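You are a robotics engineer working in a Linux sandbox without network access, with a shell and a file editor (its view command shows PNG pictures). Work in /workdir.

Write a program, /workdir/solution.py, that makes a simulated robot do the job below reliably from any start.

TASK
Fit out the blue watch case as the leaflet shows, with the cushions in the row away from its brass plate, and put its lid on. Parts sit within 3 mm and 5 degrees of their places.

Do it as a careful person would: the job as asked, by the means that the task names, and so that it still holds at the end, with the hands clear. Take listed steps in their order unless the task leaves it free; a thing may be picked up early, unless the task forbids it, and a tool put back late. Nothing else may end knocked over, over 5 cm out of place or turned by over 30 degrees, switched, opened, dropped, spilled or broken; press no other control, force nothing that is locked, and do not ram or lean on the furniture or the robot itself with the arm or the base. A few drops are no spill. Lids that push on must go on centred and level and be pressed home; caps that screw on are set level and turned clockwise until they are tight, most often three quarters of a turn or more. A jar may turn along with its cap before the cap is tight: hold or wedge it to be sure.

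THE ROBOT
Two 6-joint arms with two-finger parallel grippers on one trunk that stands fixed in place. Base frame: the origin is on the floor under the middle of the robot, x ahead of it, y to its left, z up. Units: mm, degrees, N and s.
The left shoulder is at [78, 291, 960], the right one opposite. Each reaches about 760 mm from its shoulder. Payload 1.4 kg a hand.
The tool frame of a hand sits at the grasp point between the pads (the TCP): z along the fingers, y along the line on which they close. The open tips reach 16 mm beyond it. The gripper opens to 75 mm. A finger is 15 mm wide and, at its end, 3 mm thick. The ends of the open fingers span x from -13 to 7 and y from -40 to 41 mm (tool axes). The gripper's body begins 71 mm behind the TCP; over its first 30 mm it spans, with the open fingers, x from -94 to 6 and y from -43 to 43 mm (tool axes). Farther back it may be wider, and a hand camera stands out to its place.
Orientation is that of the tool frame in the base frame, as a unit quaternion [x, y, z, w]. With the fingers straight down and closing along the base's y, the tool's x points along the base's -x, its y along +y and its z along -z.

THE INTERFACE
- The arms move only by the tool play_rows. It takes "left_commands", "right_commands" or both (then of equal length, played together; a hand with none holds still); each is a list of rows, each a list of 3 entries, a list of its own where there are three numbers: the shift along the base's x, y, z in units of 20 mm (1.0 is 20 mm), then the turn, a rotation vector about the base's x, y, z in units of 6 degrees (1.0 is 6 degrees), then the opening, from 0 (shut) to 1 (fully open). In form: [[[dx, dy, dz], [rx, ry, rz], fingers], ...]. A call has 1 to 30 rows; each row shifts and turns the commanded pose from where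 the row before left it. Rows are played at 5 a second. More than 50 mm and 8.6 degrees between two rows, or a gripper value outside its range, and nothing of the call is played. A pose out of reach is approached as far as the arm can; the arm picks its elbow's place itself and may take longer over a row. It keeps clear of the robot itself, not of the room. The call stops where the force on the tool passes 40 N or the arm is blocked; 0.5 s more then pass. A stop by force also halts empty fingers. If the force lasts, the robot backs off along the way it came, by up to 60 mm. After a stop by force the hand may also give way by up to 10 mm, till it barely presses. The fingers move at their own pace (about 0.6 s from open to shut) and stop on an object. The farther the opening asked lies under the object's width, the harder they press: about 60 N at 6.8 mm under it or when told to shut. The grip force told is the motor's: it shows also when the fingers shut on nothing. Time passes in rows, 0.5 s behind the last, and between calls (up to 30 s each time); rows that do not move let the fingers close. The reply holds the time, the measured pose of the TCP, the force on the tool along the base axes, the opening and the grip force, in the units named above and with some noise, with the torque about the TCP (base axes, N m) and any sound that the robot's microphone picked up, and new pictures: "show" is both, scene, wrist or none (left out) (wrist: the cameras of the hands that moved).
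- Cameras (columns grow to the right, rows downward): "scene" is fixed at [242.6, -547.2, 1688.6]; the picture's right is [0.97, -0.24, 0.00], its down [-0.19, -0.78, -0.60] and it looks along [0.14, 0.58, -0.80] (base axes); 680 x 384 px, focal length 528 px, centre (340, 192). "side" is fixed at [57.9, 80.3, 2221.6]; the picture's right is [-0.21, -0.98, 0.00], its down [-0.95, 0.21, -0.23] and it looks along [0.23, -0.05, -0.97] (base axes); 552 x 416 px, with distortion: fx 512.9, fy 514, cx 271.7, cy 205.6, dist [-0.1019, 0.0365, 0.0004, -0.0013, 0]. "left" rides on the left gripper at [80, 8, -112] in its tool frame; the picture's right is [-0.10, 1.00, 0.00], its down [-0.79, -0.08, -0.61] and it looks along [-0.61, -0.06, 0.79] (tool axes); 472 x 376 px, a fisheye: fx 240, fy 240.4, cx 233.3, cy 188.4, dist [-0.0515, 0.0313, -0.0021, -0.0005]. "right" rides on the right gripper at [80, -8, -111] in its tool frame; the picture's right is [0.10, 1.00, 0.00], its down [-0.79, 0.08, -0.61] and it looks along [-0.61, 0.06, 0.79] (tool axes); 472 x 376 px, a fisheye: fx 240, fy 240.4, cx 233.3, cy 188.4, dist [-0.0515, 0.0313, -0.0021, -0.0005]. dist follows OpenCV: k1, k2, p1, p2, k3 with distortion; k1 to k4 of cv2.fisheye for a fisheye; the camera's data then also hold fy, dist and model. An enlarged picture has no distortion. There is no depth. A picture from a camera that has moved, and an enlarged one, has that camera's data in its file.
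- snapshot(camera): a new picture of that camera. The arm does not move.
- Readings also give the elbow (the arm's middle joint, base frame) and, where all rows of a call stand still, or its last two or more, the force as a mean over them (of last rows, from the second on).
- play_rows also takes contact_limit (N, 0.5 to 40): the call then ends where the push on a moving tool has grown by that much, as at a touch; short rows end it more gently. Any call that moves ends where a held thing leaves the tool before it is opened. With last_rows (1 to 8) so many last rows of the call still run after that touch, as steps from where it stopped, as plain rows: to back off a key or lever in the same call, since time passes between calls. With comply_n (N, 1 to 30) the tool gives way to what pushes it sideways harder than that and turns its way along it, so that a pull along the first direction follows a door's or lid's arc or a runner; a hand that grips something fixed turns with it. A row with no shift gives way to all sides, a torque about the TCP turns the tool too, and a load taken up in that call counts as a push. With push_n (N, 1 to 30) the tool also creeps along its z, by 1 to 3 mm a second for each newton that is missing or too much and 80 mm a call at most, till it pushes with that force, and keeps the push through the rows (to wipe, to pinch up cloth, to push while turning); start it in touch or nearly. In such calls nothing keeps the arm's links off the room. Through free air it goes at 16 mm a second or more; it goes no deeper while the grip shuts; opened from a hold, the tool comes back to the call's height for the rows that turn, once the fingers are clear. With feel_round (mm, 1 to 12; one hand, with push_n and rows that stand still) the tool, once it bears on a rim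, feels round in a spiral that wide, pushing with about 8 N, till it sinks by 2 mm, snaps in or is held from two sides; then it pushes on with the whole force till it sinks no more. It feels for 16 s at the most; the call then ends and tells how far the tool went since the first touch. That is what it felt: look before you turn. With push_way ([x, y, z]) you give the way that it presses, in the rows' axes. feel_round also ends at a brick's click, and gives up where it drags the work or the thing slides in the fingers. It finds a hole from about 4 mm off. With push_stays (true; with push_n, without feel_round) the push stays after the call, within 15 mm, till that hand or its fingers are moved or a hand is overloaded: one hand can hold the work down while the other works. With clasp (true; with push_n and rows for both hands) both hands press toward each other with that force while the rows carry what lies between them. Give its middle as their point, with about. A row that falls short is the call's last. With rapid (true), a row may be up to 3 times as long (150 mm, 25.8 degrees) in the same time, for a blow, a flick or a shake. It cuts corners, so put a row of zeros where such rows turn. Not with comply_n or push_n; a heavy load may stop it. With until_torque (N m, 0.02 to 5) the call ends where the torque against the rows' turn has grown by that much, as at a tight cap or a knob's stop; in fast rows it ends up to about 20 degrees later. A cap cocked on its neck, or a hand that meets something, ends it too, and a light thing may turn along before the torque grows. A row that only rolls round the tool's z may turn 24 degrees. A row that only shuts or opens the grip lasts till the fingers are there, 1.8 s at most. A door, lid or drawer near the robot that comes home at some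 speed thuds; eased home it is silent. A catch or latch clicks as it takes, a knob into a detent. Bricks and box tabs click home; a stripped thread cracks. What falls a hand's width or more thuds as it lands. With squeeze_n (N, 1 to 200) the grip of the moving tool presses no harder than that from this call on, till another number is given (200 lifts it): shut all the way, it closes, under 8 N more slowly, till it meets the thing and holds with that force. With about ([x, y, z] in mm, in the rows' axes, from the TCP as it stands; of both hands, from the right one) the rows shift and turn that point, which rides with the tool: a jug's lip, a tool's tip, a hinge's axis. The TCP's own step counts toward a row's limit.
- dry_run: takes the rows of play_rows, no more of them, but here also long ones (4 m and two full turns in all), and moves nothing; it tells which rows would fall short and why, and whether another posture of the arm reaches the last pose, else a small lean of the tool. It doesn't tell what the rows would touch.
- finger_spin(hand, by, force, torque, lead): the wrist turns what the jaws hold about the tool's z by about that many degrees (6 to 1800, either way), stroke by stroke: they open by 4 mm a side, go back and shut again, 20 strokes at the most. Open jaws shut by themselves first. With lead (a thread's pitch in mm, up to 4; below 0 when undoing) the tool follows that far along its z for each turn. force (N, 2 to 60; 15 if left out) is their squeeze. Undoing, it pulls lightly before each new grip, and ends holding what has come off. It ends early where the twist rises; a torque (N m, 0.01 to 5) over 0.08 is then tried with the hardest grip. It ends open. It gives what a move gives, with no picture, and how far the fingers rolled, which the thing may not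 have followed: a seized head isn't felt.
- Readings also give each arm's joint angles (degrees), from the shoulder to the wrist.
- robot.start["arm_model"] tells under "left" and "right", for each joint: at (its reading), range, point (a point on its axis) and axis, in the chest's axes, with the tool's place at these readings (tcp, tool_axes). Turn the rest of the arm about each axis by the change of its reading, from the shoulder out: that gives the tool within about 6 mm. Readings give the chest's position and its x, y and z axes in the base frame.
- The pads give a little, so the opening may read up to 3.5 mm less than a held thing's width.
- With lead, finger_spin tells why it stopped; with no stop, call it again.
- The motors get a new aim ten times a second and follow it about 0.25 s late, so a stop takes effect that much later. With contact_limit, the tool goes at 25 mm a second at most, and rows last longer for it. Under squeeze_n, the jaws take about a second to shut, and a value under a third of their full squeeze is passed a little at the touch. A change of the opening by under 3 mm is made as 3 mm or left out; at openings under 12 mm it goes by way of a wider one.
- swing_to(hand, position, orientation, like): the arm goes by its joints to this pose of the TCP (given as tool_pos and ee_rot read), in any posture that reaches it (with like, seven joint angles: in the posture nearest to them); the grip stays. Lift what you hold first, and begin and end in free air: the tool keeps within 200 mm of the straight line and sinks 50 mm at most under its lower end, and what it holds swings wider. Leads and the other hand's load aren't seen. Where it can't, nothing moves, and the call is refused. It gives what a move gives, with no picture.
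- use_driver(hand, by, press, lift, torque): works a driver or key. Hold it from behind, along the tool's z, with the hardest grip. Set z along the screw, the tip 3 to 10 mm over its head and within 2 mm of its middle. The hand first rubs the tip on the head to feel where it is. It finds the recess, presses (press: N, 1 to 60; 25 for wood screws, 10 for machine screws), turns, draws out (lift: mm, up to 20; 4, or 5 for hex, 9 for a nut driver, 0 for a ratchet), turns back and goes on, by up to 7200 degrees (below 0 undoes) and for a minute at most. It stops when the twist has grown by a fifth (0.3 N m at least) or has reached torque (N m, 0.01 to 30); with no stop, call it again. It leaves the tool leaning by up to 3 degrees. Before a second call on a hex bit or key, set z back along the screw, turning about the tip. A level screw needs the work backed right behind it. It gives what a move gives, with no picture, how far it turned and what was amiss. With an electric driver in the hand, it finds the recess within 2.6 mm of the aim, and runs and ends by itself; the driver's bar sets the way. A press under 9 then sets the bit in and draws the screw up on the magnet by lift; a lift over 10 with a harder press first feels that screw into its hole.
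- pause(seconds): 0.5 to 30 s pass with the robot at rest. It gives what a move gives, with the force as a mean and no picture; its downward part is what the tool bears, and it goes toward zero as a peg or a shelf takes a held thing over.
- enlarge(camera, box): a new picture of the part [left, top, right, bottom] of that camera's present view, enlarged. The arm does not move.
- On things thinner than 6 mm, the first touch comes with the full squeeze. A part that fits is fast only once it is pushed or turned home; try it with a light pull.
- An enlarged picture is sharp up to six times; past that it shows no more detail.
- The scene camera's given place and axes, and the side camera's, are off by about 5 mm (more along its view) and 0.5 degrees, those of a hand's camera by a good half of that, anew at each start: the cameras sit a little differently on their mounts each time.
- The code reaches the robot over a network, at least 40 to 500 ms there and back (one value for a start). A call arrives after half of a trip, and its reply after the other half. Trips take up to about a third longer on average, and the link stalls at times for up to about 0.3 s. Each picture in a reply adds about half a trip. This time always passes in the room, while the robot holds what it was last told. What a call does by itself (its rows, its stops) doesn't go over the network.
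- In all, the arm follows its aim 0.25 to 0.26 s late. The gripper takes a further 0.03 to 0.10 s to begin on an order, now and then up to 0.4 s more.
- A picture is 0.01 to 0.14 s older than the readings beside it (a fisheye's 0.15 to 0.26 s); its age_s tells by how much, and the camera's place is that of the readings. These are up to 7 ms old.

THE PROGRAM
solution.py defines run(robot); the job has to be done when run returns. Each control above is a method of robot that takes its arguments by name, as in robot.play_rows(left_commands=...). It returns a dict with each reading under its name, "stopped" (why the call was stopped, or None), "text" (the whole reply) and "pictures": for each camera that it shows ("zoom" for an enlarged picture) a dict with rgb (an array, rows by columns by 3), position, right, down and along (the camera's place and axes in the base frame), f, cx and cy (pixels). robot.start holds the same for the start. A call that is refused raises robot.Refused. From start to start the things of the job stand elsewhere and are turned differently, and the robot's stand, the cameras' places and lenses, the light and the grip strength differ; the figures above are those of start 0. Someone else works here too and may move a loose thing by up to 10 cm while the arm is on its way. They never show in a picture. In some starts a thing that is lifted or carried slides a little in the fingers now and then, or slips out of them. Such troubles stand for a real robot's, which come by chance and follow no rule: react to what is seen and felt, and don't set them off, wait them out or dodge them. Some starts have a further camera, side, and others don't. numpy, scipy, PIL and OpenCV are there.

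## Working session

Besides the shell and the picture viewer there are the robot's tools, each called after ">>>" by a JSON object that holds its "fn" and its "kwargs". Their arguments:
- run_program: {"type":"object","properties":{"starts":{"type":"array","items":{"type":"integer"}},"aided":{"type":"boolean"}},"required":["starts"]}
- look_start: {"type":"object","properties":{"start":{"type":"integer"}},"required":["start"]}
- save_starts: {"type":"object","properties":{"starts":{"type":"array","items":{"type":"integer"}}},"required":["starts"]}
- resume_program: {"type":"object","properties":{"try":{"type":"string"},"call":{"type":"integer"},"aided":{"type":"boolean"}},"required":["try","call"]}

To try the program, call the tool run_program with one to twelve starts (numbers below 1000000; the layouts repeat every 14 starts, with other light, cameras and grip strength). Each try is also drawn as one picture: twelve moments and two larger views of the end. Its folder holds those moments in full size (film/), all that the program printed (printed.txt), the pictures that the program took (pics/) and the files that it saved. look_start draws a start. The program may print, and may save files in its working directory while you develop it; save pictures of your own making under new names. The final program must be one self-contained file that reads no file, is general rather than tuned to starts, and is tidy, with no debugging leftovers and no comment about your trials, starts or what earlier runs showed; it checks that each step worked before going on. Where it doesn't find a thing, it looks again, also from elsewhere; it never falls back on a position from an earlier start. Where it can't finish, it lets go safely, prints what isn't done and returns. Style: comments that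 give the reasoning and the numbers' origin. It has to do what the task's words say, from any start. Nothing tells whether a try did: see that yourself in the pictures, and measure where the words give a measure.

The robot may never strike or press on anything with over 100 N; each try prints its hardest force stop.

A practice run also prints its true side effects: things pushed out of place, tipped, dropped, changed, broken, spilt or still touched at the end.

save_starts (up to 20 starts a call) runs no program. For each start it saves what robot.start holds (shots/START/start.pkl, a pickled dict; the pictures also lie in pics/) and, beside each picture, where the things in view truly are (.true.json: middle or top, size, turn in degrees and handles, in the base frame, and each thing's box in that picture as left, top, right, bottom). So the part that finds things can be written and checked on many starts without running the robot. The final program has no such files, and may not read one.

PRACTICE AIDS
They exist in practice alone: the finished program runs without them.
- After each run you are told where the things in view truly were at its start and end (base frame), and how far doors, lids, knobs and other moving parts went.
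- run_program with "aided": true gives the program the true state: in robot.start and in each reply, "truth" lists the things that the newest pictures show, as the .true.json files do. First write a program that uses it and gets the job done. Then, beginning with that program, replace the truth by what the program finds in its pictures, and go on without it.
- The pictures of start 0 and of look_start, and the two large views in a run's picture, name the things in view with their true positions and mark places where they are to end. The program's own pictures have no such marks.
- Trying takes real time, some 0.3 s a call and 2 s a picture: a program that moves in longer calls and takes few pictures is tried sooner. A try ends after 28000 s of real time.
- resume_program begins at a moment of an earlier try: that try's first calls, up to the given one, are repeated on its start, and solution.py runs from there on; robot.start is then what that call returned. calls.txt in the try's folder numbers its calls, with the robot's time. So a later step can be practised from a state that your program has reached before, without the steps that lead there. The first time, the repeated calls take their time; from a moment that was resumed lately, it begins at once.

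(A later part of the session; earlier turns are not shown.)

```bash
cd /workdir && wc -l src/*.py && cat src/job.py
```

```text
  142 src/arm.py
  132 src/find.py
  111 src/fit.py
   76 src/geo.py
  224 src/job.py
   35 src/kin.py
  265 src/plan.py
  148 src/shapes.py
  190 src/vis.py
  212 src/world.py
 1535 total
from fit import *
# ------------------------------------------------------------------------------------------------
# The job
# ------------------------------------------------------------------------------------------------

PARK = {side: pose([270, sign * 450, 980], hand_axes(sign * 30, 0)) for side, sign in (('left', 1), ('right', -1))}
# Where the hands look from: x, y, z, heading, lean. The first four show the whole table.
VIEWS = [('left', 340, 260, 970, 0, 0), ('left', 470, 260, 990, 0, 12),
         ('right', 340, -160, 970, 0, 0), ('right', 470, -160, 990, 0, 12),
         ('right', 400, -20, 950, 30, 5), ('right', 400, -300, 970, -15, 5),
         ('left', 400, 420, 970, 20, 5), ('left', 400, 110, 950, -25, 5),
         ('left', 560, 330, 960, 0, 25), ('left', 290, 200, 940, -20, -10),
         ('right', 560, -230, 960, 0, 25), ('right', 290, -200, 940, 20, -10)]
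SQUEEZE = {'cushion': 5, 'roll': 20, 'pad': 25, 'coffer': 25, 'case': 30}      # N; the others take the full grip


class Job:
    def __init__(self, robot):
        hands = []
        for side in PIVOT:
            hands.append(Hand(side, reading(robot.start, side), camera_pose(robot.start['pictures'][side])))
            hands[-1].set_gap(robot.start[side + '_finger_gap'])
        self.case, self.holder = Node('case'), Node('holder')
        self.parts = [Node(kind) for kind, _ in SEATS]
        # Big things are looked for first, as they hide the small ones and tell most about the hand's error.
        self.world = World(hands, [self.case, self.holder] + sorted(self.parts, key=lambda part: part.kind != 'lid'))
        for divider, y in zip(self.parts, HOLDER_SLOTS):
            divider.parent, divider.local = self.holder, pose([0, y, HOLDER_FOOT])
            self.world.loosen(divider, [1, 0.3, 0.2, 1, 0.1, 0.2])
        self.arms = {hand: Arm(robot, self.world, hand) for hand in hands}
        self.planner = None
        self.seated = {}

    # -------------------------------------------------------------------------------------- seeing

    def missing(self):
        return [thing for thing in self.world.things if thing.local is None]

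    def look(self, arm, pushed=False, held=None):
        """Take a picture and fit the world to it. What plainly isn't where it was is looked for anew."""
        world, hand = self.world, arm.hand
        picture = arm.picture()
        for thing in world.known():
            if thing.parent is None:
                world.loosen(thing, level(2, 0.7) if pushed and thing is self.case else level(0.3, 0.15))
        if arm.load:    # it may slide in the fingers, but hardly across them
            world.loosen(arm.load, np.array([0.8, 0.1, 0.8, 0.2, 1.0, 0.2]) * (0.2 if 'divider' in arm.load.kind else 1))
        world.fit(picture, world.known() + hand.fingers)
        self.picture, self.colours = picture, Colours(picture)
        for thing in world.known():
            if thing.parent is None and thing is not held:
                self.confirm(thing)
        given_up = set()
        for thing in self.missing():
            if thing.kind not in given_up and not find(world, self.colours, thing):
                given_up.add(thing.kind)
        dbg_look(self, arm)

    def confirm(self, thing):
        """Follow a thing that has been moved, and forget one that the last picture should show but doesn't."""
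        world, family = self.world, self.world.family(thing)
        shown = self.colours.shown(family)
        share, count = world.match(self.picture, family)
        if shown < 0.5 or count < 15:
            return
        if share > FOUND:
            thing.sightings += 1
            return
        before = world.save()
        world.loosen(thing, level(6, 8 if thing.shape.high[0] < 40 else 2))
        world.fit(self.picture, family)
        dbg('confirm', thing.kind, thing.sightings, shown, share, count, world.match(self.picture, family))
        if world.match(self.picture, family)[0] > max(share + 0.1, FOUND):
            return
        world.restore(before)
        if shown > 0.7 and (share < 0.45 or not thing.sightings):
            dbg('lost', thing.kind, thing.T[:3, 3])
            thing.local, thing.sightings = None, 0

    def survey(self):
        """Look round till every thing has been found, and seen again in a second picture."""
        for side, x, y, z, heading, lean in VIEWS:
            if not self.missing() and (self.planner or all(thing.sightings or thing.parent for thing in self.world.things)):
                break
            arm = next(arm for arm in self.arms.values() if arm.side == side)
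            self.travel(arm, pose([x, y, z], hand_axes(heading, lean)), 75)
            self.look(arm)
        if self.missing():
            raise Trouble('not found: ' + ', '.join(thing.kind for thing in self.missing()))

    def face_case(self):
        if self.case.T[0, 1] < 0:
            self.world.set(self.case, self.case.T @ pose(yaw=180), None, level(3, 1))

    # -------------------------------------------------------------------------------------- moving

    def travel(self, arm, jaws, opening=None):
        """One arm works at a time; the other waits at its own side."""
        leaflet = self.planner and self.planner.leaflet
        for other in self.arms.values():
            if other is not arm and norm(twist_to(other.hand.read, PARK[other.side])[:3]) > 40:
                other.travel(PARK[other.side], leaflet)
        arm.opening = opening or arm.opening
        arm.travel(jaws, leaflet)

    def take(self, arm, move):
        thing, world, hand = move.thing, self.world, arm.hand
        planned = thing.T
        self.travel(arm, raised(thing.T @ move.local, HOVER), opening(move.width))
        self.look(arm)
        if thing not in world.known() or norm(twist_to(planned, thing.T)) > 20:
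            raise Trouble(f'the {thing.kind} has been moved')
        arm.go(raised(thing.T @ move.local, 16), 2 * SLOW)
        arm.go(thing.T @ move.local)
        dbg('grip error', twist_to(thing.T @ move.local, hand.jaws.T))
        arm.set_fingers(0, SQUEEZE.get(thing.kind, 200))
        if not move.width / 4 < hand.gap < move.width + 4:
            raise Trouble(f'the grip on the {thing.kind} missed')
        if thing.shape.high[0] < 40:
            self.square(thing, hand)
        world.loosen(thing, level(1, 8 if move.rough else 2))
        self.look(arm, held=thing)
        dbg('gap', hand.gap, move.width, 'in hand', twist_to(inv(move.local), inv(hand.jaws.T) @ thing.T))
        world.set(thing, thing.T, hand, [0.5, 0.15, 0.5, 0.2, 0.3, 0.15])
        if thing is not self.case:
            arm.rise(20)

    @staticmethod
    def square(thing, hand):
        """The jaws draw a small thing to their middle and turn it square. A cushion they also squash."""
        jaws = hand.jaws.T
        across = unit(jaws[:3, 1] * [1, 1, 0])
        turn = wrap(np.degrees(np.arctan2(across[1], across[0])) - yaw_of(thing.T), 90)
        shift = across * (across @ (apply(jaws, [0, 0, TIP]) - thing.T[:3, 3]))
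        thing.local = inv(thing.parent.T if thing.parent else np.eye(4)) @ nudged(thing.T, np.r_[shift, 0, 0, turn])
        if thing.kind == 'cushion':
            squashed = abs(across @ thing.T[:3, :3]) > 0.7
            thing.shape = cushion_shape(np.where(squashed, (hand.gap + 0.5) / (2 * thing.shape.high), 1))

    def let_go(self, arm, width):
        if arm.load:
            arm.load.shape = SHAPES[arm.load.kind]
        arm.set_fingers(max(width + 6, 16))

    def put_down(self, arm, move):
        thing = move.thing

        def resting():
            """The jaws go where they were planned to; the thing keeps any turn that it took in them."""
            T = move.goal @ move.local @ inv(arm.hand.jaws.T) @ thing.T
            return arm.jaws_for(pose([T[0, 3], T[1, 3], TABLE_Z], yaw=yaw_of(T)))

        if thing is self.case:
            arm.go(resting())
        else:
            self.travel(arm, raised(resting(), 25))
            self.look(arm)
            arm.go(raised(resting(), 8))
            arm.go(raised(resting(), -1), CREEP)
        T = thing.T
        dbg('put down at', twist_to(move.goal, T))
        self.let_go(arm, move.width)
        self.world.set(thing, pose([T[0, 3], T[1, 3], TABLE_Z], yaw=yaw_of(T)), None, level(2, 2))
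        arm.rise(HOVER, 2 * SLOW)
        self.look(arm)

    def seat(self, arm, move):
        thing, world = move.thing, self.world
        self.travel(arm, arm.jaws_for(self.case.T @ raised(move.goal, RIM + 28 - move.goal[2, 3])))
        self.look(arm)
        drop = self.planner.drop(thing, move.goal, (inv(thing.T) @ arm.hand.jaws.T)[None], np.array([move.width]))[0]
        Fitting(self.case, arm, move.goal, self.look).enter(move.goal[2, 3] + (drop or -4))
        dbg('  down', drop, twist_to(move.goal, inv(self.case.T) @ thing.T))
        self.let_go(arm, move.width)
        spreads = np.abs(np.kron(np.eye(2), move.goal[:3, :3]) @ ([0.5, 0.3, 2, 0.5, 1, 0.1] if 'divider' in thing.kind else [1, 1, 2, 1, 1, 1]))
        world.set(thing, self.case.T @ move.goal, self.case, spreads)
        arm.rise(2 * HOVER if thing.kind == 'lid' else HOVER, 2 * SLOW)
        self.look(arm, pushed=True)
        dbg('  seated', twist_to(move.goal, thing.local), world.match(self.picture, [thing]))
        self.seated[move.seat] = thing

    # ------------------------------------------------------------------------------------ deciding

    def next_move(self, seats):
        planner, kind = self.planner, SEATS[seats[0]][0]
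        loose = [part for part in self.parts if part not in self.seated.values()]
        if not self.seated or planner.case_cost(self.case.T[None], seats[:1])[0] > 4:
            move = planner.shift_case(seats)
            if move.cost < -5:
                return move
        things = [part for part in loose if part.kind == kind]
        move = planner.to_seat(things, seats[0])
        if np.isinf(move.cost):
            small = [part for part in loose if part.shape.high[0] < 40 and part is not things[0]]
            move = cheapest([move] + planner.make_room(things[0], small))
        return move

    def run(self):
        if not self.planner:
            self.survey()
            self.face_case()
            self.planner = Planner(self.world, self.case)
        while len(self.seated) < len(SEATS):
            dbg_checkpoint(self)
            self.survey()
            self.face_case()
            move = self.next_move([seat for seat in range(len(SEATS)) if seat not in self.seated])
            dbg_move(move)
            arm = self.arms[move.hand]
            try:
                self.take(arm, move)
            except Trouble as trouble:
                dbg('TROUBLE', trouble)
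                arm.set_fingers(opening(move.width))
                arm.rise(HOVER)
                continue
            if move.seat is None:
                self.put_down(arm, move)
            else:
                self.seat(arm, move)


def run(robot):
    Job(robot).run()
```

```bash
cd /workdir && cat src/fit.py src/arm.py
```

```text
from arm import *
# ------------------------------------------------------------------------------------------------
# Fitting a held part into its seat
# ------------------------------------------------------------------------------------------------

TOUCH = 2.3         # N; five times the noise, and less than it takes to pivot the long divider in the jaws
MISSES = (0, 1.3, -1.3, 2.5, -2.5)      # mm; where to aim after each miss of a slot, which catches within 1.5


class Fitting:
    """A part has half a millimetre of play, and the arm strays by as much. So the part comes down
    tilted and a little off to one side, till its low corner is between the walls. It slides over
    till that corner bears on them, and only then comes level. Each step is short and ends by feeling
    for resistance; a part that has landed on a rim is lifted and aimed anew.

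    A stage is the low corner's height, how far the part has slid toward it, and the share of the tilt.
    """

    def __init__(self, case, arm, goal, look):
        self.case, self.arm, self.thing, self.goal, self.look = case, arm, arm.load, goal, look
        kind = self.thing.kind
        seen = np.sign((inv(case.T) @ arm.hand.T)[:2, 0])       # the camera's side
        near = np.sign(apply(inv(case.T), PIVOT[arm.side]) - goal[:3, 3])[:2]   # tilting this way spares the reach
        # The low side; how much lower it is along x and y; the low corner's depth; the slide's start and end.
        low, dip, self.depth, self.before, self.after = {
            'long divider': ((seen[0], 0), 18, 23, -1, 3),
            'short divider': ((0, seen[1]), 16, 23, -1, 3),
            'cushion': ((0, 0), 0, 25, 0, 0),
            'roll': ((np.sign(goal[0, 3] - CELLS[0]), near[1]), (0, 9), 27.5, -3, 2.5),
            'pad': (near, 9, 27.5, -3, 2.5),
            'coffer': (near, 9, 27.5, -3, 2.5),
            'lid': (near, (9, 7), 30, 3.5, -4)}[kind]
        self.low, self.slotted = np.r_[low, 0], 'divider' in kind
        self.across = np.cross(UP, self.low)
        self.foot = np.array(corners(*zip(self.thing.shape.low[:2], self.thing.shape.high[:2]), (0,)))
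        size = np.ptp(apply(goal, self.foot), axis=0)[:2]
        self.tilt = np.degrees(np.cross(UP, np.r_[np.multiply(low, dip) / size, 0]))
        self.corner, self.length = np.r_[low * size / 2, 0], size.max()
        self.aside = self.swung = 0.0       # mm across the part: all of it, and its high end alone
        self.next_aside, self.next_swung = itertools.cycle(MISSES), itertools.cycle(MISSES)
        self.free = arm.felt

    def target(self, height, slid, tilted):
        turn = UP * self.swung / self.length
        shift = self.low * slid + self.across * self.aside - np.cross(turn, self.corner)
        T = nudged(self.goal, np.r_[shift, self.tilt * tilted + np.degrees(turn)])
        return raised(T, height - apply(T, self.foot)[:, 2].min())

    def jaws(self, *stage):
        return self.arm.jaws_for(self.case.T @ self.target(*stage))

    def in_case(self, points):
        return apply(inv(self.case.T) @ self.thing.T, points)

    def pass_through(self, start, end, limit=TOUCH):
        """Step from one stage to another. False as soon as something is in the way."""
        way = norm(apply(self.target(*end), self.foot) - apply(self.target(*start), self.foot)).max()
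        for stage in np.linspace(start, end, int(np.ceil(way / 3.2)) + 1)[1:]:
            self.arm.inch(self.jaws(*stage))
            dbg_step(self, stage)
            if self.arm.resistance(self.free) > limit:
                return False
        return True

    def dip(self):
        """Bring the low corner between the walls. If that fails, change the aim for the next try."""
        hover = (RIM + 14, self.before, 1)
        self.arm.go(self.jaws(*hover))
        self.look(self.arm)
        self.free = self.arm.felt
        passed = self.pass_through(hover, (self.depth, self.before, 1))
        on_rim = self.in_case(self.foot)[:, 2].min() > (RIM + SHELL) / 2
        dbg('  dip', passed, self.in_case(self.foot)[:, 2].min(), self.aside, self.before)
        if passed or not (on_rim or self.slotted):
            return True
        if self.slotted and on_rim:
            self.aside = next(self.next_aside)
        else:
            self.before += 0.8 * np.sign(self.before)
        return False

    def level(self):
        """Slide the low corner home and bring the others down beside it, or else change the aim."""
        home = (self.depth, self.after, 1)
        self.pass_through((self.depth, self.before, 1), home, np.inf)
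        self.look(self.arm, pushed=True)
        if self.slotted:    # the low end is in its slot, so any offset that it seems to have is the picture's
            self.aside = self.in_case(self.goal[:3, :3].T @ self.corner)[:2] @ self.across[:2] - self.goal[:3, 3] @ self.across
        self.arm.inch(self.jaws(*home))
        # The lid lands on the shell. The others are in once their high corner is well below its top.
        inside = max(SHELL - 4, self.goal[2, 3] + 3.5)
        self.last = (inside - 8 if self.slotted else inside - 4, self.after, 0.35 * self.slotted)
        passed = self.pass_through(home, self.last, 2 * TOUCH if self.thing.kind == 'lid' else TOUCH)
        highest = self.in_case(self.foot)[:, 2].max()
        dbg('  level', passed, highest, self.aside, self.swung, self.after)
        if passed or highest < inside:
            return True
        if self.slotted and highest > (RIM + SHELL) / 2:
            self.swung = next(self.next_swung)
        else:
            self.after += np.sign(self.after)
        return False

    def enter(self, bottom):
        """Bring the part down to that height, or to where it stands firm."""
        for _ in range(8):
            if self.dip() and self.level():
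                self.pass_through(self.last, (min(bottom, self.last[0]), self.after / 3, 0), 2 * TOUCH)
                return
            self.arm.rise(RIM + 12 - self.in_case(self.foot)[:, 2].min())
        raise Trouble(f'the {self.thing.kind} would not go in')
from plan import *
# ------------------------------------------------------------------------------------------------
# Moving one arm. Goals are true poses of the jaws; the rows are differences of readings.
# ------------------------------------------------------------------------------------------------

FAST, SLOW, CREEP = 35.0, 8.0, 2.5      # mm a row; a degree counts like 5 mm
SAFE_Z = TABLE_Z + 75                   # 20 mm above the highest thing, the lid's strap
TRAIL = np.array([0.13, 0.42, 0.22, 0.25, 0.2, 0.14])   # degrees by which friction holds each joint back


class Trouble(Exception):
    """A step didn't go as planned. The job then takes stock and plans anew."""


def reading(reply, side):
    return pose(reply[side + '_tool_pos'], Rotation.from_quat(reply[side + '_ee_rot']).as_matrix())


def spaced(poses, pace):
    """Poses for the rows along a path. They start and end gently, or the soft arm would swing."""
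    twists = np.array([twist_to(a, b) for a, b in zip(poses, poses[1:])])
    efforts = np.maximum(norm(twists[:, :3]), 5 * norm(twists[:, 3:])) / pace + 1e-9
    ends = np.cumsum(efforts)
    rows = np.arange(1.0, np.ceil(ends[-1] + min(2, ends[-1])) + 1)
    speeds = np.minimum(np.minimum(rows, rows[::-1]), 3)
    marks = np.cumsum(speeds) / speeds.sum() * ends[-1]
    which = np.minimum(np.searchsorted(ends, marks), len(ends) - 1)
    return nudged(poses[which], twists[which] * (1 - (ends[which] - marks) / efforts[which])[:, None])


class Arm:
    def __init__(self, robot, world, hand):
        self.robot, self.world, self.hand, self.side = robot, world, hand, hand.kind
        self.opening = 75.0
        self.aim = hand.read        # what the arm would read if nothing held it back
        self.trail = np.zeros(6)
        self.felt = np.zeros(3)     # the upward force on the tool, and the torques about x and y

    @property
    def load(self):
        return next((thing for thing in self.world.known() if thing.parent is self.hand), None)

    def jaws_for(self, T):
        """Where the jaws are when their load is at T."""
        return T @ inv(self.load.local) @ self.hand.jaws.local

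    def take_in(self, reply):
        self.world.moved(self.hand, reading(reply, self.side))
        self.hand.set_gap(reply[self.side + '_finger_gap'])
        force = reply.get(self.side + '_mean force', reply[self.side + '_ft_force'])
        self.felt = np.r_[force[2], reply[self.side + '_torque'][:2]]

    def play(self, steps, **options):
        rows = [[(step[:3] / 20).tolist(), (step[3:] / 6).tolist(), self.opening / 75] for step in steps]
        for first in range(0, len(rows), 30):
            reply = self.robot.play_rows(**{self.side + '_commands': rows[first:first + 30]}, **options)
            self.take_in(reply)
            if reply['stopped']:
                self.aim = self.hand.read
                raise Trouble(reply['stopped'])

    def follow(self, jaws, pace):
        """Go through these poses. The rows start from the reading, which mends the last move's error."""
        path = np.concatenate([[self.hand.read], self.hand.reading_for(np.array(jaws))])
        aims = np.concatenate([path[:1], spaced(path, pace)])
        steps = [twist_to(a, b) for a, b in zip(aims, aims[1:])] + [np.zeros(6)]
        # A joint that turns round stands still till its friction is taken up, so that much is added.
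        steps[0] = steps[0] + self.turn_joints(5 * twist_to(*path[-2:]), path[-1])
        self.aim = path[-1]
        self.play(steps)

    def turn_joints(self, twist, read):
        """Keep track of how the joints trail. Gives the part of the twist that is lost in that."""
        joints, before = self.hand.effects(read)[:, 6:12], self.trail
        self.trail = np.clip(before + np.linalg.lstsq(joints, twist, rcond=None)[0], -TRAIL, TRAIL)
        return joints @ (self.trail - before)

    def inch(self, jaws):
        """A step of a few mm. Half of the last one's error is mended; the rest is mostly chance."""
        start = nudged(self.aim, 0.55 * twist_to(self.aim, self.hand.read))
        step = twist_to(start, self.hand.reading_for(jaws))
        step[2] = min(step[2], 0)       # a step up would overshoot, and lift the part out again
        self.aim = nudged(start, step)
        self.turn_joints(step, self.aim)
        rows = int(np.ceil(max(norm(step[:3]), 2 * norm(step[3:]), 2) / 1.5))
        self.play([step / rows] * rows + [np.zeros(6)] * 3)     # still rows give a mean of the force

    def resistance(self, free):
        """How hard something bears from below (N). A push on a long part's end shows best as torque."""
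        grown = self.felt - free
        return grown[0] + 8 * norm(grown[1:])

    def press(self, force, seconds):
        self.play(np.zeros((int(5 * seconds), 6)), push_n=force, push_way=[0, 0, -1])
        self.aim = self.hand.read

    def go(self, jaws, pace=SLOW):
        self.follow([jaws], pace)

    def rise(self, height, pace=SLOW):
        self.go(raised(self.hand.jaws.T, height), pace)

    def set_fingers(self, opening, squeeze=None):
        self.opening = min(opening, 75.0)
        self.play(np.zeros((2, 6)), **({'squeeze_n': squeeze} if squeeze else {}))

    def settle(self):
        """Wait till the arm has stopped swinging; a picture is older than the readings beside it."""
        for _ in range(8):
            before = self.hand.read
            self.take_in(self.robot.pause(seconds=0.5))
            if norm(twist_to(before, self.hand.read)[:3]) < 0.35:
                break

    def picture(self):
        self.settle()
        data = self.robot.snapshot(camera=self.side)['pictures'][self.side]
        self.world.moved(self.hand, camera_pose(data) @ inv(self.hand.mount))
        return Picture(data, self.hand)

    def travel(self, goal, leaflet):
        """Up, across and down. The wrist's three joints each turn evenly, so none passes its end."""
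        hand, pivot = self.hand, PIVOT[self.side]
        ends, share = np.array([hand.jaws.T, goal]), np.linspace(0, 1, 21)[:, None]
        wrists = apply(ends, WRIST)
        wrist = wrists[0] + share * (wrists[1] - wrists[0])
        out = unit((wrist - pivot) * [1, 1, 0])
        down = np.array([hand_axes(np.degrees(np.arctan2(y, x)), 0) for x, y, _ in out])
        angles = Rotation.from_matrix(np.swapaxes(down[[0, -1]], 1, 2) @ ends[:, :3, :3]).as_euler('YXZ')
        axes = down @ Rotation.from_euler('YXZ', angles[0] + share * (angles[1] - angles[0])).as_matrix()
        path = pose(wrist - axes @ WRIST, axes)
        points = hand_points(self.opening)
        if self.load:
            points = np.vstack([points, apply(inv(hand.jaws.T) @ self.load.T, self.load.shape.points)])
        path[:, 2, 3] += np.maximum(SAFE_Z - apply(path, points)[..., 2].min(1), 0)
        for _ in range(20):     # draw the path in where it is out of reach or near the leaflet
            tight = (hand.spare(path) < 8) & (norm(apply(path, WRIST) - pivot) > 450)
            tight |= clearance(apply(path, points), [leaflet] if leaflet else []) < 10
            path[:, :3, 3] -= 6 * out * np.minimum(np.convolve(tight, [0.5, 1, 0.5], 'same'), 1)[:, None]
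        self.follow([*path, goal], FAST)
        if norm(twist_to(hand.jaws.T, goal)[:3]) > 30:
            raise Trouble(f'the {self.side} arm fell short of its goal')
```

```bash
cd /workdir && cat src/plan.py src/shapes.py
```

```text
from find import *
# ------------------------------------------------------------------------------------------------
# Planning: which hand takes a thing how, and where it puts it
# ------------------------------------------------------------------------------------------------

# The leaflet's steps, in the case's axes: the brass plate is on the side of -y.
CELLS = (-90, -30, 30, 90)
SEATS = ([('long divider', pose([0, 0, FLOOR]))]
         + [('short divider', pose([x, 0, FLOOR], yaw=90)) for x in (-PITCH, 0, PITCH)]
         + [('cushion', pose([x, 30, FLOOR])) for x in CELLS]
         + [('roll', pose([CELLS[0] + x, -30, FLOOR])) for x in (-18.6, 18.6, 0)]
         + [('pad', pose([CELLS[1], -30, FLOOR])), ('coffer', pose([CELLS[3], -30, FLOOR])),
            ('lid', pose([0, 0, SHELL]))])

ROUGH = 3           # a hold of this cost only serves to fetch a thing from the end of the arm's reach
# Where the fingertips go on each kind: x, y, z, the headings, the width between the pads, a cost. The
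# jaws close across the heading and turn a thing square if that is askew. At heading 0 the camera
# is on the side of -x. Each hold also serves after the turns that leave the thing alike.
HOLDS = {
    'long divider': [(x, 0, z, (0,), 4, abs(x + 22) / 50) for x, z in
                     ((-90, 9), (-75, 9), (-45, 13.5), (-20, 9), (15, 9), (45, 13.5), (75, 9))],
    'short divider': [(x, 0, 13.5, (0,), 4, abs(x - 30) / 80) for x in (-42, -26, 30, 42)],
    'cushion': [(0, 0, 26, (90,), 44, 0), (0, 0, 26, (0,), 54.5, 0.5),
                (0, 0, 26, (68, 112), 54, ROUGH), (0, 0, 26, both(22), 60, ROUGH)],
    'roll': [(0, 0, 25, (90,), 17.5, 0), (0, 0, 25, (0,), 55, 0.5), (0, 0, 25, (68, 112), 25, ROUGH)],
    'pad': [(0, 0, 26, (0,), 55, 0)],
    'coffer': [(0, 0, 17, (0,), 55, 0)],
    'lid': [(x, 0, 42, (0,), 16, abs(x) / 10) for x in (-10, 0, 10)]
           + [(x, 0, 40, (-22, 0, 22), 22, ROUGH) for x in both(22)],
    'case': [(x, y, 20, (0,), 8.5, abs(x) / 90) for x in CELLS for y in both(62.2)]
            + [(x, y, 20, (90,), 8.5, 1) for x in both(122.2) for y in both(30)],
}
LEANS = (-10, 0, 10, 20, 28, 35, 42, 48, 54, 60, 66)
TIP = 16.0          # from the TCP to the fingertips
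PLAY = 8.0          # the jaws open this much wider than a thing, on each side
HOVER = 45.0        # a hand looks from this far above where it grips or lets go

# The leaflet leans back behind the case; this is the room that it may take, with y away from the robot.
LEAFLET = Shape(Solid(prism([(95, 0), (300, 0), (300, 250), (220, 250)], both(170)) @ rot([0, 0, -90]), 'paper'))


def alike(kind):
    """The turns after which a kind looks the same."""
    return [pose(yaw=yaw) for yaw in range(0, 360, SYMMETRY.get(kind, 180))]


class Grips:
    """All ways to hold a kind: the jaws' poses in its axes, their widths and costs."""

    def __init__(self, kind):
        rows = [(turn @ pose([x, y, z], hand_axes(heading, lean)) @ pose([0, 0, -TIP]), width, cost < ROUGH,
                 cost + ((lean - 12) / 22) ** 2)       # a little lean shows both the thing and its place best
                for x, y, z, headings, width, cost in HOLDS[kind]
                for turn in alike(kind) for heading in headings for lean in LEANS]
        self.local, self.width, self.seating, self.cost = map(np.array, zip(*rows))
        if kind in ('cushion', 'roll'):     # they have play along the case's x, so the jaws must centre them that way
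            self.seating &= abs(self.local[:, 0, 1]) > 0.5


GRIPS = {kind: Grips(kind) for kind in HOLDS}


def opening(width):
    return min(width + 2 * PLAY, 75.0)


def hand_points(gap):
    """Points on the hand in the tool's axes. Those on its body and camera lie 6 mm outside them."""
    stations = np.vstack([np.linspace(*FINGER[:2], 9), np.linspace(*FINGER[1:], 7)[1:]])
    fingers = [(x, side * (gap / 2 + y), z) for z, x0, x1, y0, y1 in stations
               for x in (x0, x1) for y in (y0, y1) for side in both(1)]
    body = corners((-100, -60, -20, 16), (-62, -31, 0, 31, 62), (-58, -105))
    camera = corners((62, 80, 98), (-26, -9, 9, 26), (-94, -112, -130))
    return np.array(fingers + body + camera)


def outline(shape):
    """Points every 10 mm round a shape's footprint, a little above its foot."""
    low, high = shape.low, shape.high
    xs, ys = (np.linspace(low[k], high[k], int((high[k] - low[k]) / 10) + 2) for k in (0, 1))
    return np.array(corners(xs, ys[[0, -1]], (8, 20)) + corners(xs[[0, -1]], ys, (8, 20)))


def clearance(points, obstacles, enough=12.0):
    """The least distance of each set of points from the obstacles, as far as it is under enough."""
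    flat = points.reshape(-1, 3)
    least = np.full(len(flat), enough)
    for shape, T in obstacles:
        local = apply(inv(T), flat)
        near = np.flatnonzero(((local > shape.low - enough) & (local < shape.high + enough)).all(1))
        for solid in shape.solids if len(near) else ():
            distance = (local[near] @ solid.planes[:, :3].T + solid.planes[:, 3]).max(1)
            least[near] = np.minimum(least[near], distance)
    return least.reshape(points.shape[:-1]).min(-1)


def reach_cost(hand, jaws, rise=HOVER):
    """Nothing with 35 mm to spare. A nearly stretched arm swings, and has no room for corrections."""
    spare = np.minimum(hand.spare(jaws), hand.spare(raised(jaws, rise)))
    return np.where(spare > 3, (np.maximum(35 - spare, 0) / 12) ** 2, np.inf)


class Move:
    """One carry: a hand holds a thing by a grip, and takes it to a goal (in the case's axes for a seat)."""

    def __init__(self, cost, hand, thing, grip, goal, seat=None):
        grips = GRIPS[thing.kind]
        self.cost, self.hand, self.thing, self.goal, self.seat = cost, hand, thing, goal, seat
        self.local, self.width, self.rough = grips.local[grip], grips.width[grip], not grips.seating[grip]


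def cheapest(moves):
    return min(moves, key=lambda move: move.cost)


class Planner:
    def __init__(self, world, case):
        self.world, self.case = world, case
        self.leaflet = (LEAFLET, case.T @ pose(yaw=0 if case.T[0, 1] > 0 else 180))
        # The table is known to be there wherever things stood at first, and between them.
        feet = np.vstack([apply(thing.T, outline(thing.shape))[:, :2] for thing in world.known()])
        self.table, self.bounds = ConvexHull(feet).equations, (feet.min(0), feet.max(0))

    def obstacles(self, without=()):
        return [(thing.shape, thing.T) for thing in self.world.known() if thing not in without] + [self.leaflet]

    def on_table(self, points, over=0.0):
        return (points[..., :2] @ self.table[:, :2].T + self.table[:, 2]).max((-1, -2)) < over

    @staticmethod
    def room(jaws, gaps, obstacles):
        """The hand's clearance from the table and the obstacles, at each pose and opening."""
        least = np.zeros(len(jaws))
        for gap in set(gaps):
            points = apply(jaws[gaps == gap], hand_points(gap))
            least[gaps == gap] = np.minimum(clearance(points, obstacles), points[..., 2].min(1) - TABLE_Z)
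        return least

    def table_cost(self, hand, kind, T, obstacles, usable=True):
        """For each grip, the cost of taking or leaving a thing that rests at T."""
        grips = GRIPS[kind]
        jaws = T[..., None, :, :] @ grips.local
        cost = np.where(usable, reach_cost(hand, jaws), np.inf)
        open_to = np.broadcast_to([opening(width) for width in grips.width], cost.shape)
        maybe = np.isfinite(cost)
        room = self.room(jaws[maybe], open_to[maybe], obstacles)
        cost[maybe] += np.where(room > 2, np.maximum(6 - room, 0), np.inf)
        return cost

    def drop(self, thing, goal, local, width):
        """How far above a seat the hand must let go, for its fingers to stay off the walls and the other parts."""
        heights = np.arange(0.0, 30)
        jaws = (self.case.T @ pose(np.outer(heights, UP)) @ goal)[:, None] @ local
        gaps = np.broadcast_to(width + (12 if 'divider' in thing.kind else 3), jaws.shape[:2])
        room = self.room(jaws.reshape(-1, 4, 4), gaps.ravel(), self.obstacles([thing])).reshape(gaps.shape)
        return np.where(room[-1] > 0.5, ((room <= 0.5) * (heights + 1)[:, None]).max(0), np.inf)

    def seat_costs(self, thing, seat):
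        """The seat's poses that look alike, and for each hand the cost of each of them with each grip."""
        grips = GRIPS[thing.kind]
        goals = np.array([SEATS[seat][1] @ turn for turn in alike(thing.kind)])
        costs = {}
        for hand in self.world.hands:
            costs[hand] = np.where(grips.seating, reach_cost(hand, (self.case.T @ goals)[:, None] @ grips.local, 60), np.inf)
            for goal, cost in zip(goals, costs[hand]):
                maybe = np.isfinite(cost)
                if maybe.any():
                    drop = self.drop(thing, goal, grips.local[maybe], grips.width[maybe])
                    cost[maybe] += np.where(drop < 22, drop / 8, np.inf) + grips.cost[maybe]
        return goals, costs

    def take_costs(self, thing, without=()):
        obstacles = self.obstacles(without)
        return {hand: self.table_cost(hand, thing.kind, thing.T, obstacles) for hand in self.world.hands}

    def to_seat(self, things, seat):
        """The best first move that brings one of these things to a seat, directly or by way of a free spot."""
        goals, seating = self.seat_costs(things[0], seat)
        taking = {thing: self.take_costs(thing) for thing in things}
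        moves = []
        for thing in things:
            for hand, cost in taking[thing].items():
                total = seating[hand] + cost
                goal, grip = np.unravel_index(total.argmin(), total.shape)
                moves.append(Move(total.min(), hand, thing, grip, goals[goal], seat))
        least = min(cost.min() for cost in seating.values())
        if 'divider' not in things[0].kind and cheapest(moves).cost > least + 3:    # a divider can't stand on its own
            grips = GRIPS[things[0].kind]
            moves += self.to_spot(min(things, key=lambda thing: np.min([*taking[thing].values()] + grips.cost)), seat)
        return cheapest(moves)

    def to_spot(self, thing, seat):
        """For each hand, the best move of a thing to a free spot from which it is easy to seat."""
        seating = {hand: cost.min(0) for hand, cost in self.seat_costs(thing, seat)[1].items()}
        least = np.min([*seating.values()])
        spots, obstacles = self.free_spots(thing), self.obstacles([thing])
        onward = np.min([self.table_cost(hand, thing.kind, spots, obstacles, cost < least + 3) + cost
                         for hand, cost in seating.items()], (0, 2))
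        moves = []
        for hand, first in self.take_costs(thing).items():
            first = first + GRIPS[thing.kind].cost
            total = (self.table_cost(hand, thing.kind, spots, obstacles, first < first.min() + 4) + first) / 2
            # Where no spot will do at once, one that is nearer to the robot is a step forward.
            total += (np.minimum(onward, 15 + spots[:, 0, 3] / 20) + norm(spots[:, :3, 3] - thing.T[:3, 3]) / 400)[:, None] + 2
            if total.size:
                spot, grip = np.unravel_index(total.argmin(), total.shape)
                moves.append(Move(total.min(), hand, thing, grip, spots[spot]))
        return moves

    def make_room(self, thing, others):
        """Moves that take away the one of the other parts that is most in the way of the best grip on a thing."""
        grips = GRIPS[thing.kind]
        cost = np.min([*self.take_costs(thing, others).values()], 0) + grips.cost
        if not others or not np.isfinite(cost).any():
            return []
        points = apply(thing.T @ grips.local[cost.argmin()], hand_points(opening(grips.width[cost.argmin()])))
        other = min(others, key=lambda other: clearance(points, [(other.shape, other.T)]))
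        return self.to_spot(other, [kind for kind, _ in SEATS].index(other.kind))

    def free_spots(self, thing):
        """Level poses on the table, anywhere and close by, with 15 mm of room round the thing."""
        rng = self.world.rng
        places = np.vstack([rng.uniform(*self.bounds, (3000, 2)), rng.normal(thing.T[:2, 3], 60, (1000, 2))])
        yaws = np.r_[rng.uniform(0, 360, 3000), rng.normal(yaw_of(thing.T), 30, 1000)]
        spots = rng.permutation(pose(np.c_[places, np.full(4000, TABLE_Z)], yaw=yaws))
        spots = spots[self.on_table(apply(spots, 0.6 * thing.shape.points))]
        return spots[clearance(apply(spots, outline(thing.shape)), self.obstacles([thing]), 20) >= 15][:400]

    def case_cost(self, poses, seats):
        """How awkward the remaining seats are to reach, for each pose of the case."""
        total = np.zeros(len(poses))
        for seat in seats:
            kind, place = SEATS[seat]
            grips, costs = GRIPS[kind], []
            loose = [thing for thing in self.world.known() if thing.kind == kind and thing.parent is not self.case]
            for hand in self.world.hands:
                cost = np.where(grips.seating, grips.cost, np.inf)
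                if 'divider' in kind:       # these go in as they were taken from the holder
                    cost += self.table_cost(hand, kind, loose[0].T, self.obstacles())
                usable = np.flatnonzero(cost < 6)
                for turn in alike(kind) if 'divider' in kind else alike(kind)[:1]:
                    jaws = (poses @ place @ turn)[:, None] @ grips.local[usable]
                    costs.append((reach_cost(hand, jaws, 60) + cost[usable]).min(1, initial=np.inf))
            total += np.minimum(np.min(costs, 0), 60 if seat == seats[0] else 15)
        return total

    def shift_case(self, seats):
        """The best slide of the case for the remaining seats; its cost is what it gains, with a minus sign."""
        case, rng = self.case, self.world.rng
        others, rim = self.obstacles(self.world.family(case)), outline(case.shape)
        twists = rng.normal(size=(3000, 6)) * [1, 1, 0, 0, 0, 0.3] * rng.choice([15, 40, 90], (3000, 1))
        keep_off = min(clearance(apply(case.T, rim), others), 8)
        for share in (1, 0.75, 0.5, 0.25):
            points = apply(nudged(case.T, share * twists), rim)
            twists = twists[self.on_table(points, 10) & (clearance(points, others) >= (8 if share == 1 else keep_off - 1))]
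        twists = np.vstack([np.zeros(6), twists[:200]])
        poses = nudged(case.T, twists)
        cost = self.case_cost(poses, seats) + (norm(twists[:, :3]) + 3 * abs(twists[:, 5])) / 40
        moves = []
        for index in np.argsort(cost)[:10]:
            for hand in self.world.hands:
                total = (self.table_cost(hand, 'case', case.T, self.obstacles())
                         + self.table_cost(hand, 'case', poses[index], others) + GRIPS['case'].cost)
                moves.append(Move(cost[index] - cost[0] + total.min() / 3, hand, case, total.argmin(), poses[index]))
        return cheapest(moves)
from geo import *
# ------------------------------------------------------------------------------------------------
# Shapes: a few convex solids each, with the origin under the thing's middle. All sizes were
# measured in enlarged pictures of the hand cameras.
# ------------------------------------------------------------------------------------------------

TABLE_Z = 740.0
MAT = 0.8                       # things stand this deep in the cutting mat
FLOOR, SHELL, RIM = 6.0, 29.0, 36.0     # heights in the case: floor, blue shell, tan liner
PITCH = 60.0                    # of the slots in the liner
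HOLDER_SLOTS = (48.0, 16.0, -16.0, -48.0)   # the long divider stands in the first
HOLDER_FOOT = 8.0

# Colours of faces that look up, in the light in which the mat has the first of them.
COLOURS = {'mat': (86, 90, 90), 'wood': (195, 148, 85), 'paper': (195, 188, 175), 'tan': (152, 128, 90),
           'blue': (50, 62, 79), 'brown': (120, 88, 58), 'steel': (150, 143, 131), 'red': (120, 48, 47),
           'grey': (80, 80, 78), 'green': (52, 91, 61), 'cream': (200, 186, 158), 'black': (70, 68, 66),
           'brass': (165, 132, 60), 'strap': (140, 92, 58)}
PAINTS = list(COLOURS)


class Solid:
    """The convex hull of some points: its faces for rays and clearances, its edges for matching."""

    def __init__(self, points, paint, matched=True):
        self.points = np.asarray(points, float)
        self.paint = PAINTS.index(paint)
        hull = ConvexHull(self.points)
        self.planes = hull.equations[np.unique(hull.equations.round(4), axis=0, return_index=True)[1]]
        self.low, self.high = self.points.min(0), self.points.max(0)
        self.centre = (self.low + self.high) / 2
        self.radius = norm(self.points - self.centre).max()
        self.edges = []
        for a, (ends, neighbours) in enumerate(zip(hull.simplices, hull.neighbors)):
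            for k, b in enumerate(neighbours):
                na, nb = hull.equations[a, :3], hull.equations[b, :3]
                if matched and a < b and na @ nb < 0.9999:
                    self.edges.append(np.r_[self.points[np.delete(ends, k)].ravel(), na, nb])


class Shape:
    def __init__(self, *solids):
        self.solids = solids
        self.points = np.vstack([s.points for s in solids])
        self.low, self.high = self.points.min(0), self.points.max(0)
        self.edges = np.array([e for s in solids for e in s.edges]).reshape(-1, 4, 3)


def corners(xs, ys, zs):
    return list(itertools.product(xs, ys, zs))


def both(half):
    return -half, half


def prism(outline, ys):
    return [(x, y, z) for x, z in outline for y in ys]


def rounded(hx, hy, radius, zs):
    return [(sx * (hx - radius + radius * np.cos(a)), sy * (hy - radius + radius * np.sin(a)), z)
            for a in np.linspace(0, np.pi / 2, 4) for sx in both(1) for sy in both(1) for z in zs]


def stud(x, y, radius, zs):
    return Solid([(x + radius * np.cos(a), y + radius * np.sin(a), z)
                  for a in np.arange(12) * np.pi / 6 for z in zs], 'brass')


def pieces(half, cuts, width):
    """What is left of the stretch from -half to half between cuts of that width."""
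    ends = [-half] + [cut + side * width / 2 for cut in sorted(cuts) for side in both(1)] + [half]
    return zip(ends[::2], ends[1::2])


def case_shape():
    """236 x 116 inside. The liner is 3.5 thick, with slots of 5 whose mouths flare by 1."""
    solids = [Solid(corners(both(121.5), both(61.5), (1, FLOOR)), 'tan'),
              Solid(corners(both(22), (-67.5, -66.5), (8, 24)), 'brass', matched=False)]
    shell = np.array(rounded(126.5, 66.5, 3, (0, SHELL)))
    for axis, inner, half, slots in ((1, 58, 121.5, (-PITCH, 0, PITCH)), (0, 118, 61.5, (0,))):
        for side in both(1):
            outside = shell[shell[:, axis] * side > 0]
            inside = outside.copy()
            inside[:, axis] = side * (inner + 3.5)
            solids.append(Solid(np.vstack([outside, inside]), 'blue'))
            faces = (side * inner, side * (inner + 3.5))
            for (a, b), (c, d) in zip(pieces(half, slots, 5), pieces(half, slots, 7)):
                piece = np.array(corners((a, b), faces, (FLOOR, RIM - 1)) + corners((c, d), faces, (RIM,)))
                solids.append(Solid(piece[:, [1 - axis, axis, 2]], 'tan'))
    return Shape(*solids)


def divider_shape(half, notches, whole, notched):
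    return Shape(Solid(corners(both(half), both(2), whole), 'brown'),
                 *[Solid(corners(xs, both(2), notched), 'brown') for xs in pieces(half, notches, 5)])


def cushion_shape(scale=1.0, radius=8.6):
    points = []
    for a in np.linspace(0, np.pi / 2, 5):
        inset, rise = radius * (1 - np.cos(a)), radius * (1 - np.sin(a))
        points += rounded(21.9 - inset, 27 - inset, radius - inset, (rise, 42.5 - rise))
    return Shape(Solid(np.unique(np.round(points, 6), axis=0) * scale, 'cream'))


def roll_shape(radius=8.7):
    crown = [(radius * np.cos(a), 41.2 - radius + radius * np.sin(a)) for a in np.linspace(0, np.pi, 13)]
    return Shape(Solid(prism(crown + [(-radius, 0), (radius, 0)], both(27.5)), 'red'))


def lid_shape():
    """The strap is 16 wide and 4 thick, and arches 27 above the lid."""
    arch = [(61, 32.5), (44, 32.5), (29, 50.3), (0, 55.5)]
    links = [[(side * x, z - down) for x, z in ends for down in (0, 4)]
             for side in both(1) for ends in zip(arch, arch[1:])]
    return Shape(Solid(rounded(126.4, 66.5, 3, (0, 28.5)), 'blue'),
                 *[Solid(prism(link, both(8.1)), 'strap') for link in links])


def holder_shape():
    return Shape(Solid(corners(both(50), both(60), (0, 4.7)), 'steel'),
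                 *[Solid(corners((x - 6, x + 6), ys, (4.7, 17.7)), 'steel')
                   for x in both(42) for ys in pieces(60, HOLDER_SLOTS, 6)])


# A finger at its tip, knee and root, in the tool's axes: z, from x, to x, inner y, outer y.
FINGER = ((16, -5, 6.2, 0, 2.8), (-12, -29, 7.1, 0.5, 7.2), (-58, -90, 9.9, 1.9, 23.2))


def finger_shape(side):
    tip, knee, root = [corners((x0, x1), (side * y0, side * y1), (z,)) for z, x0, x1, y0, y1 in FINGER]
    return Shape(Solid(tip + knee, 'black'), Solid(knee + root, 'black'))


SHAPES = {
    'case': case_shape(), 'lid': lid_shape(), 'holder': holder_shape(),
    'long divider': divider_shape(120.7, (-PITCH, 0, PITCH), (0, 13.6), (13.6, 27.7)),
    'short divider': divider_shape(60.8, (0,), (14.2, 27.7), (0, 14.2)),
    'cushion': cushion_shape(), 'roll': roll_shape(),
    'pad': Shape(Solid(corners(both(27.4), both(27.4), (0, 39.7)), 'grey'),
                 *[stud(x, y, 3.3, (39, 39.9)) for x in both(11.8) for y in both(11.8)]),
    'coffer': Shape(Solid(corners(both(27.45), both(27.45), (0, 29.6)), 'green'), stud(0, 0, 6.4, (29.6, 42))),
    'finger -': finger_shape(-1), 'finger +': finger_shape(1),
    'palm': Shape(Solid(corners((-94, 11), both(62), (-101, -56)), 'black', matched=False),
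                  Solid(corners((-80, -8), both(36), (-260, -101)), 'black', matched=False)),
}
```

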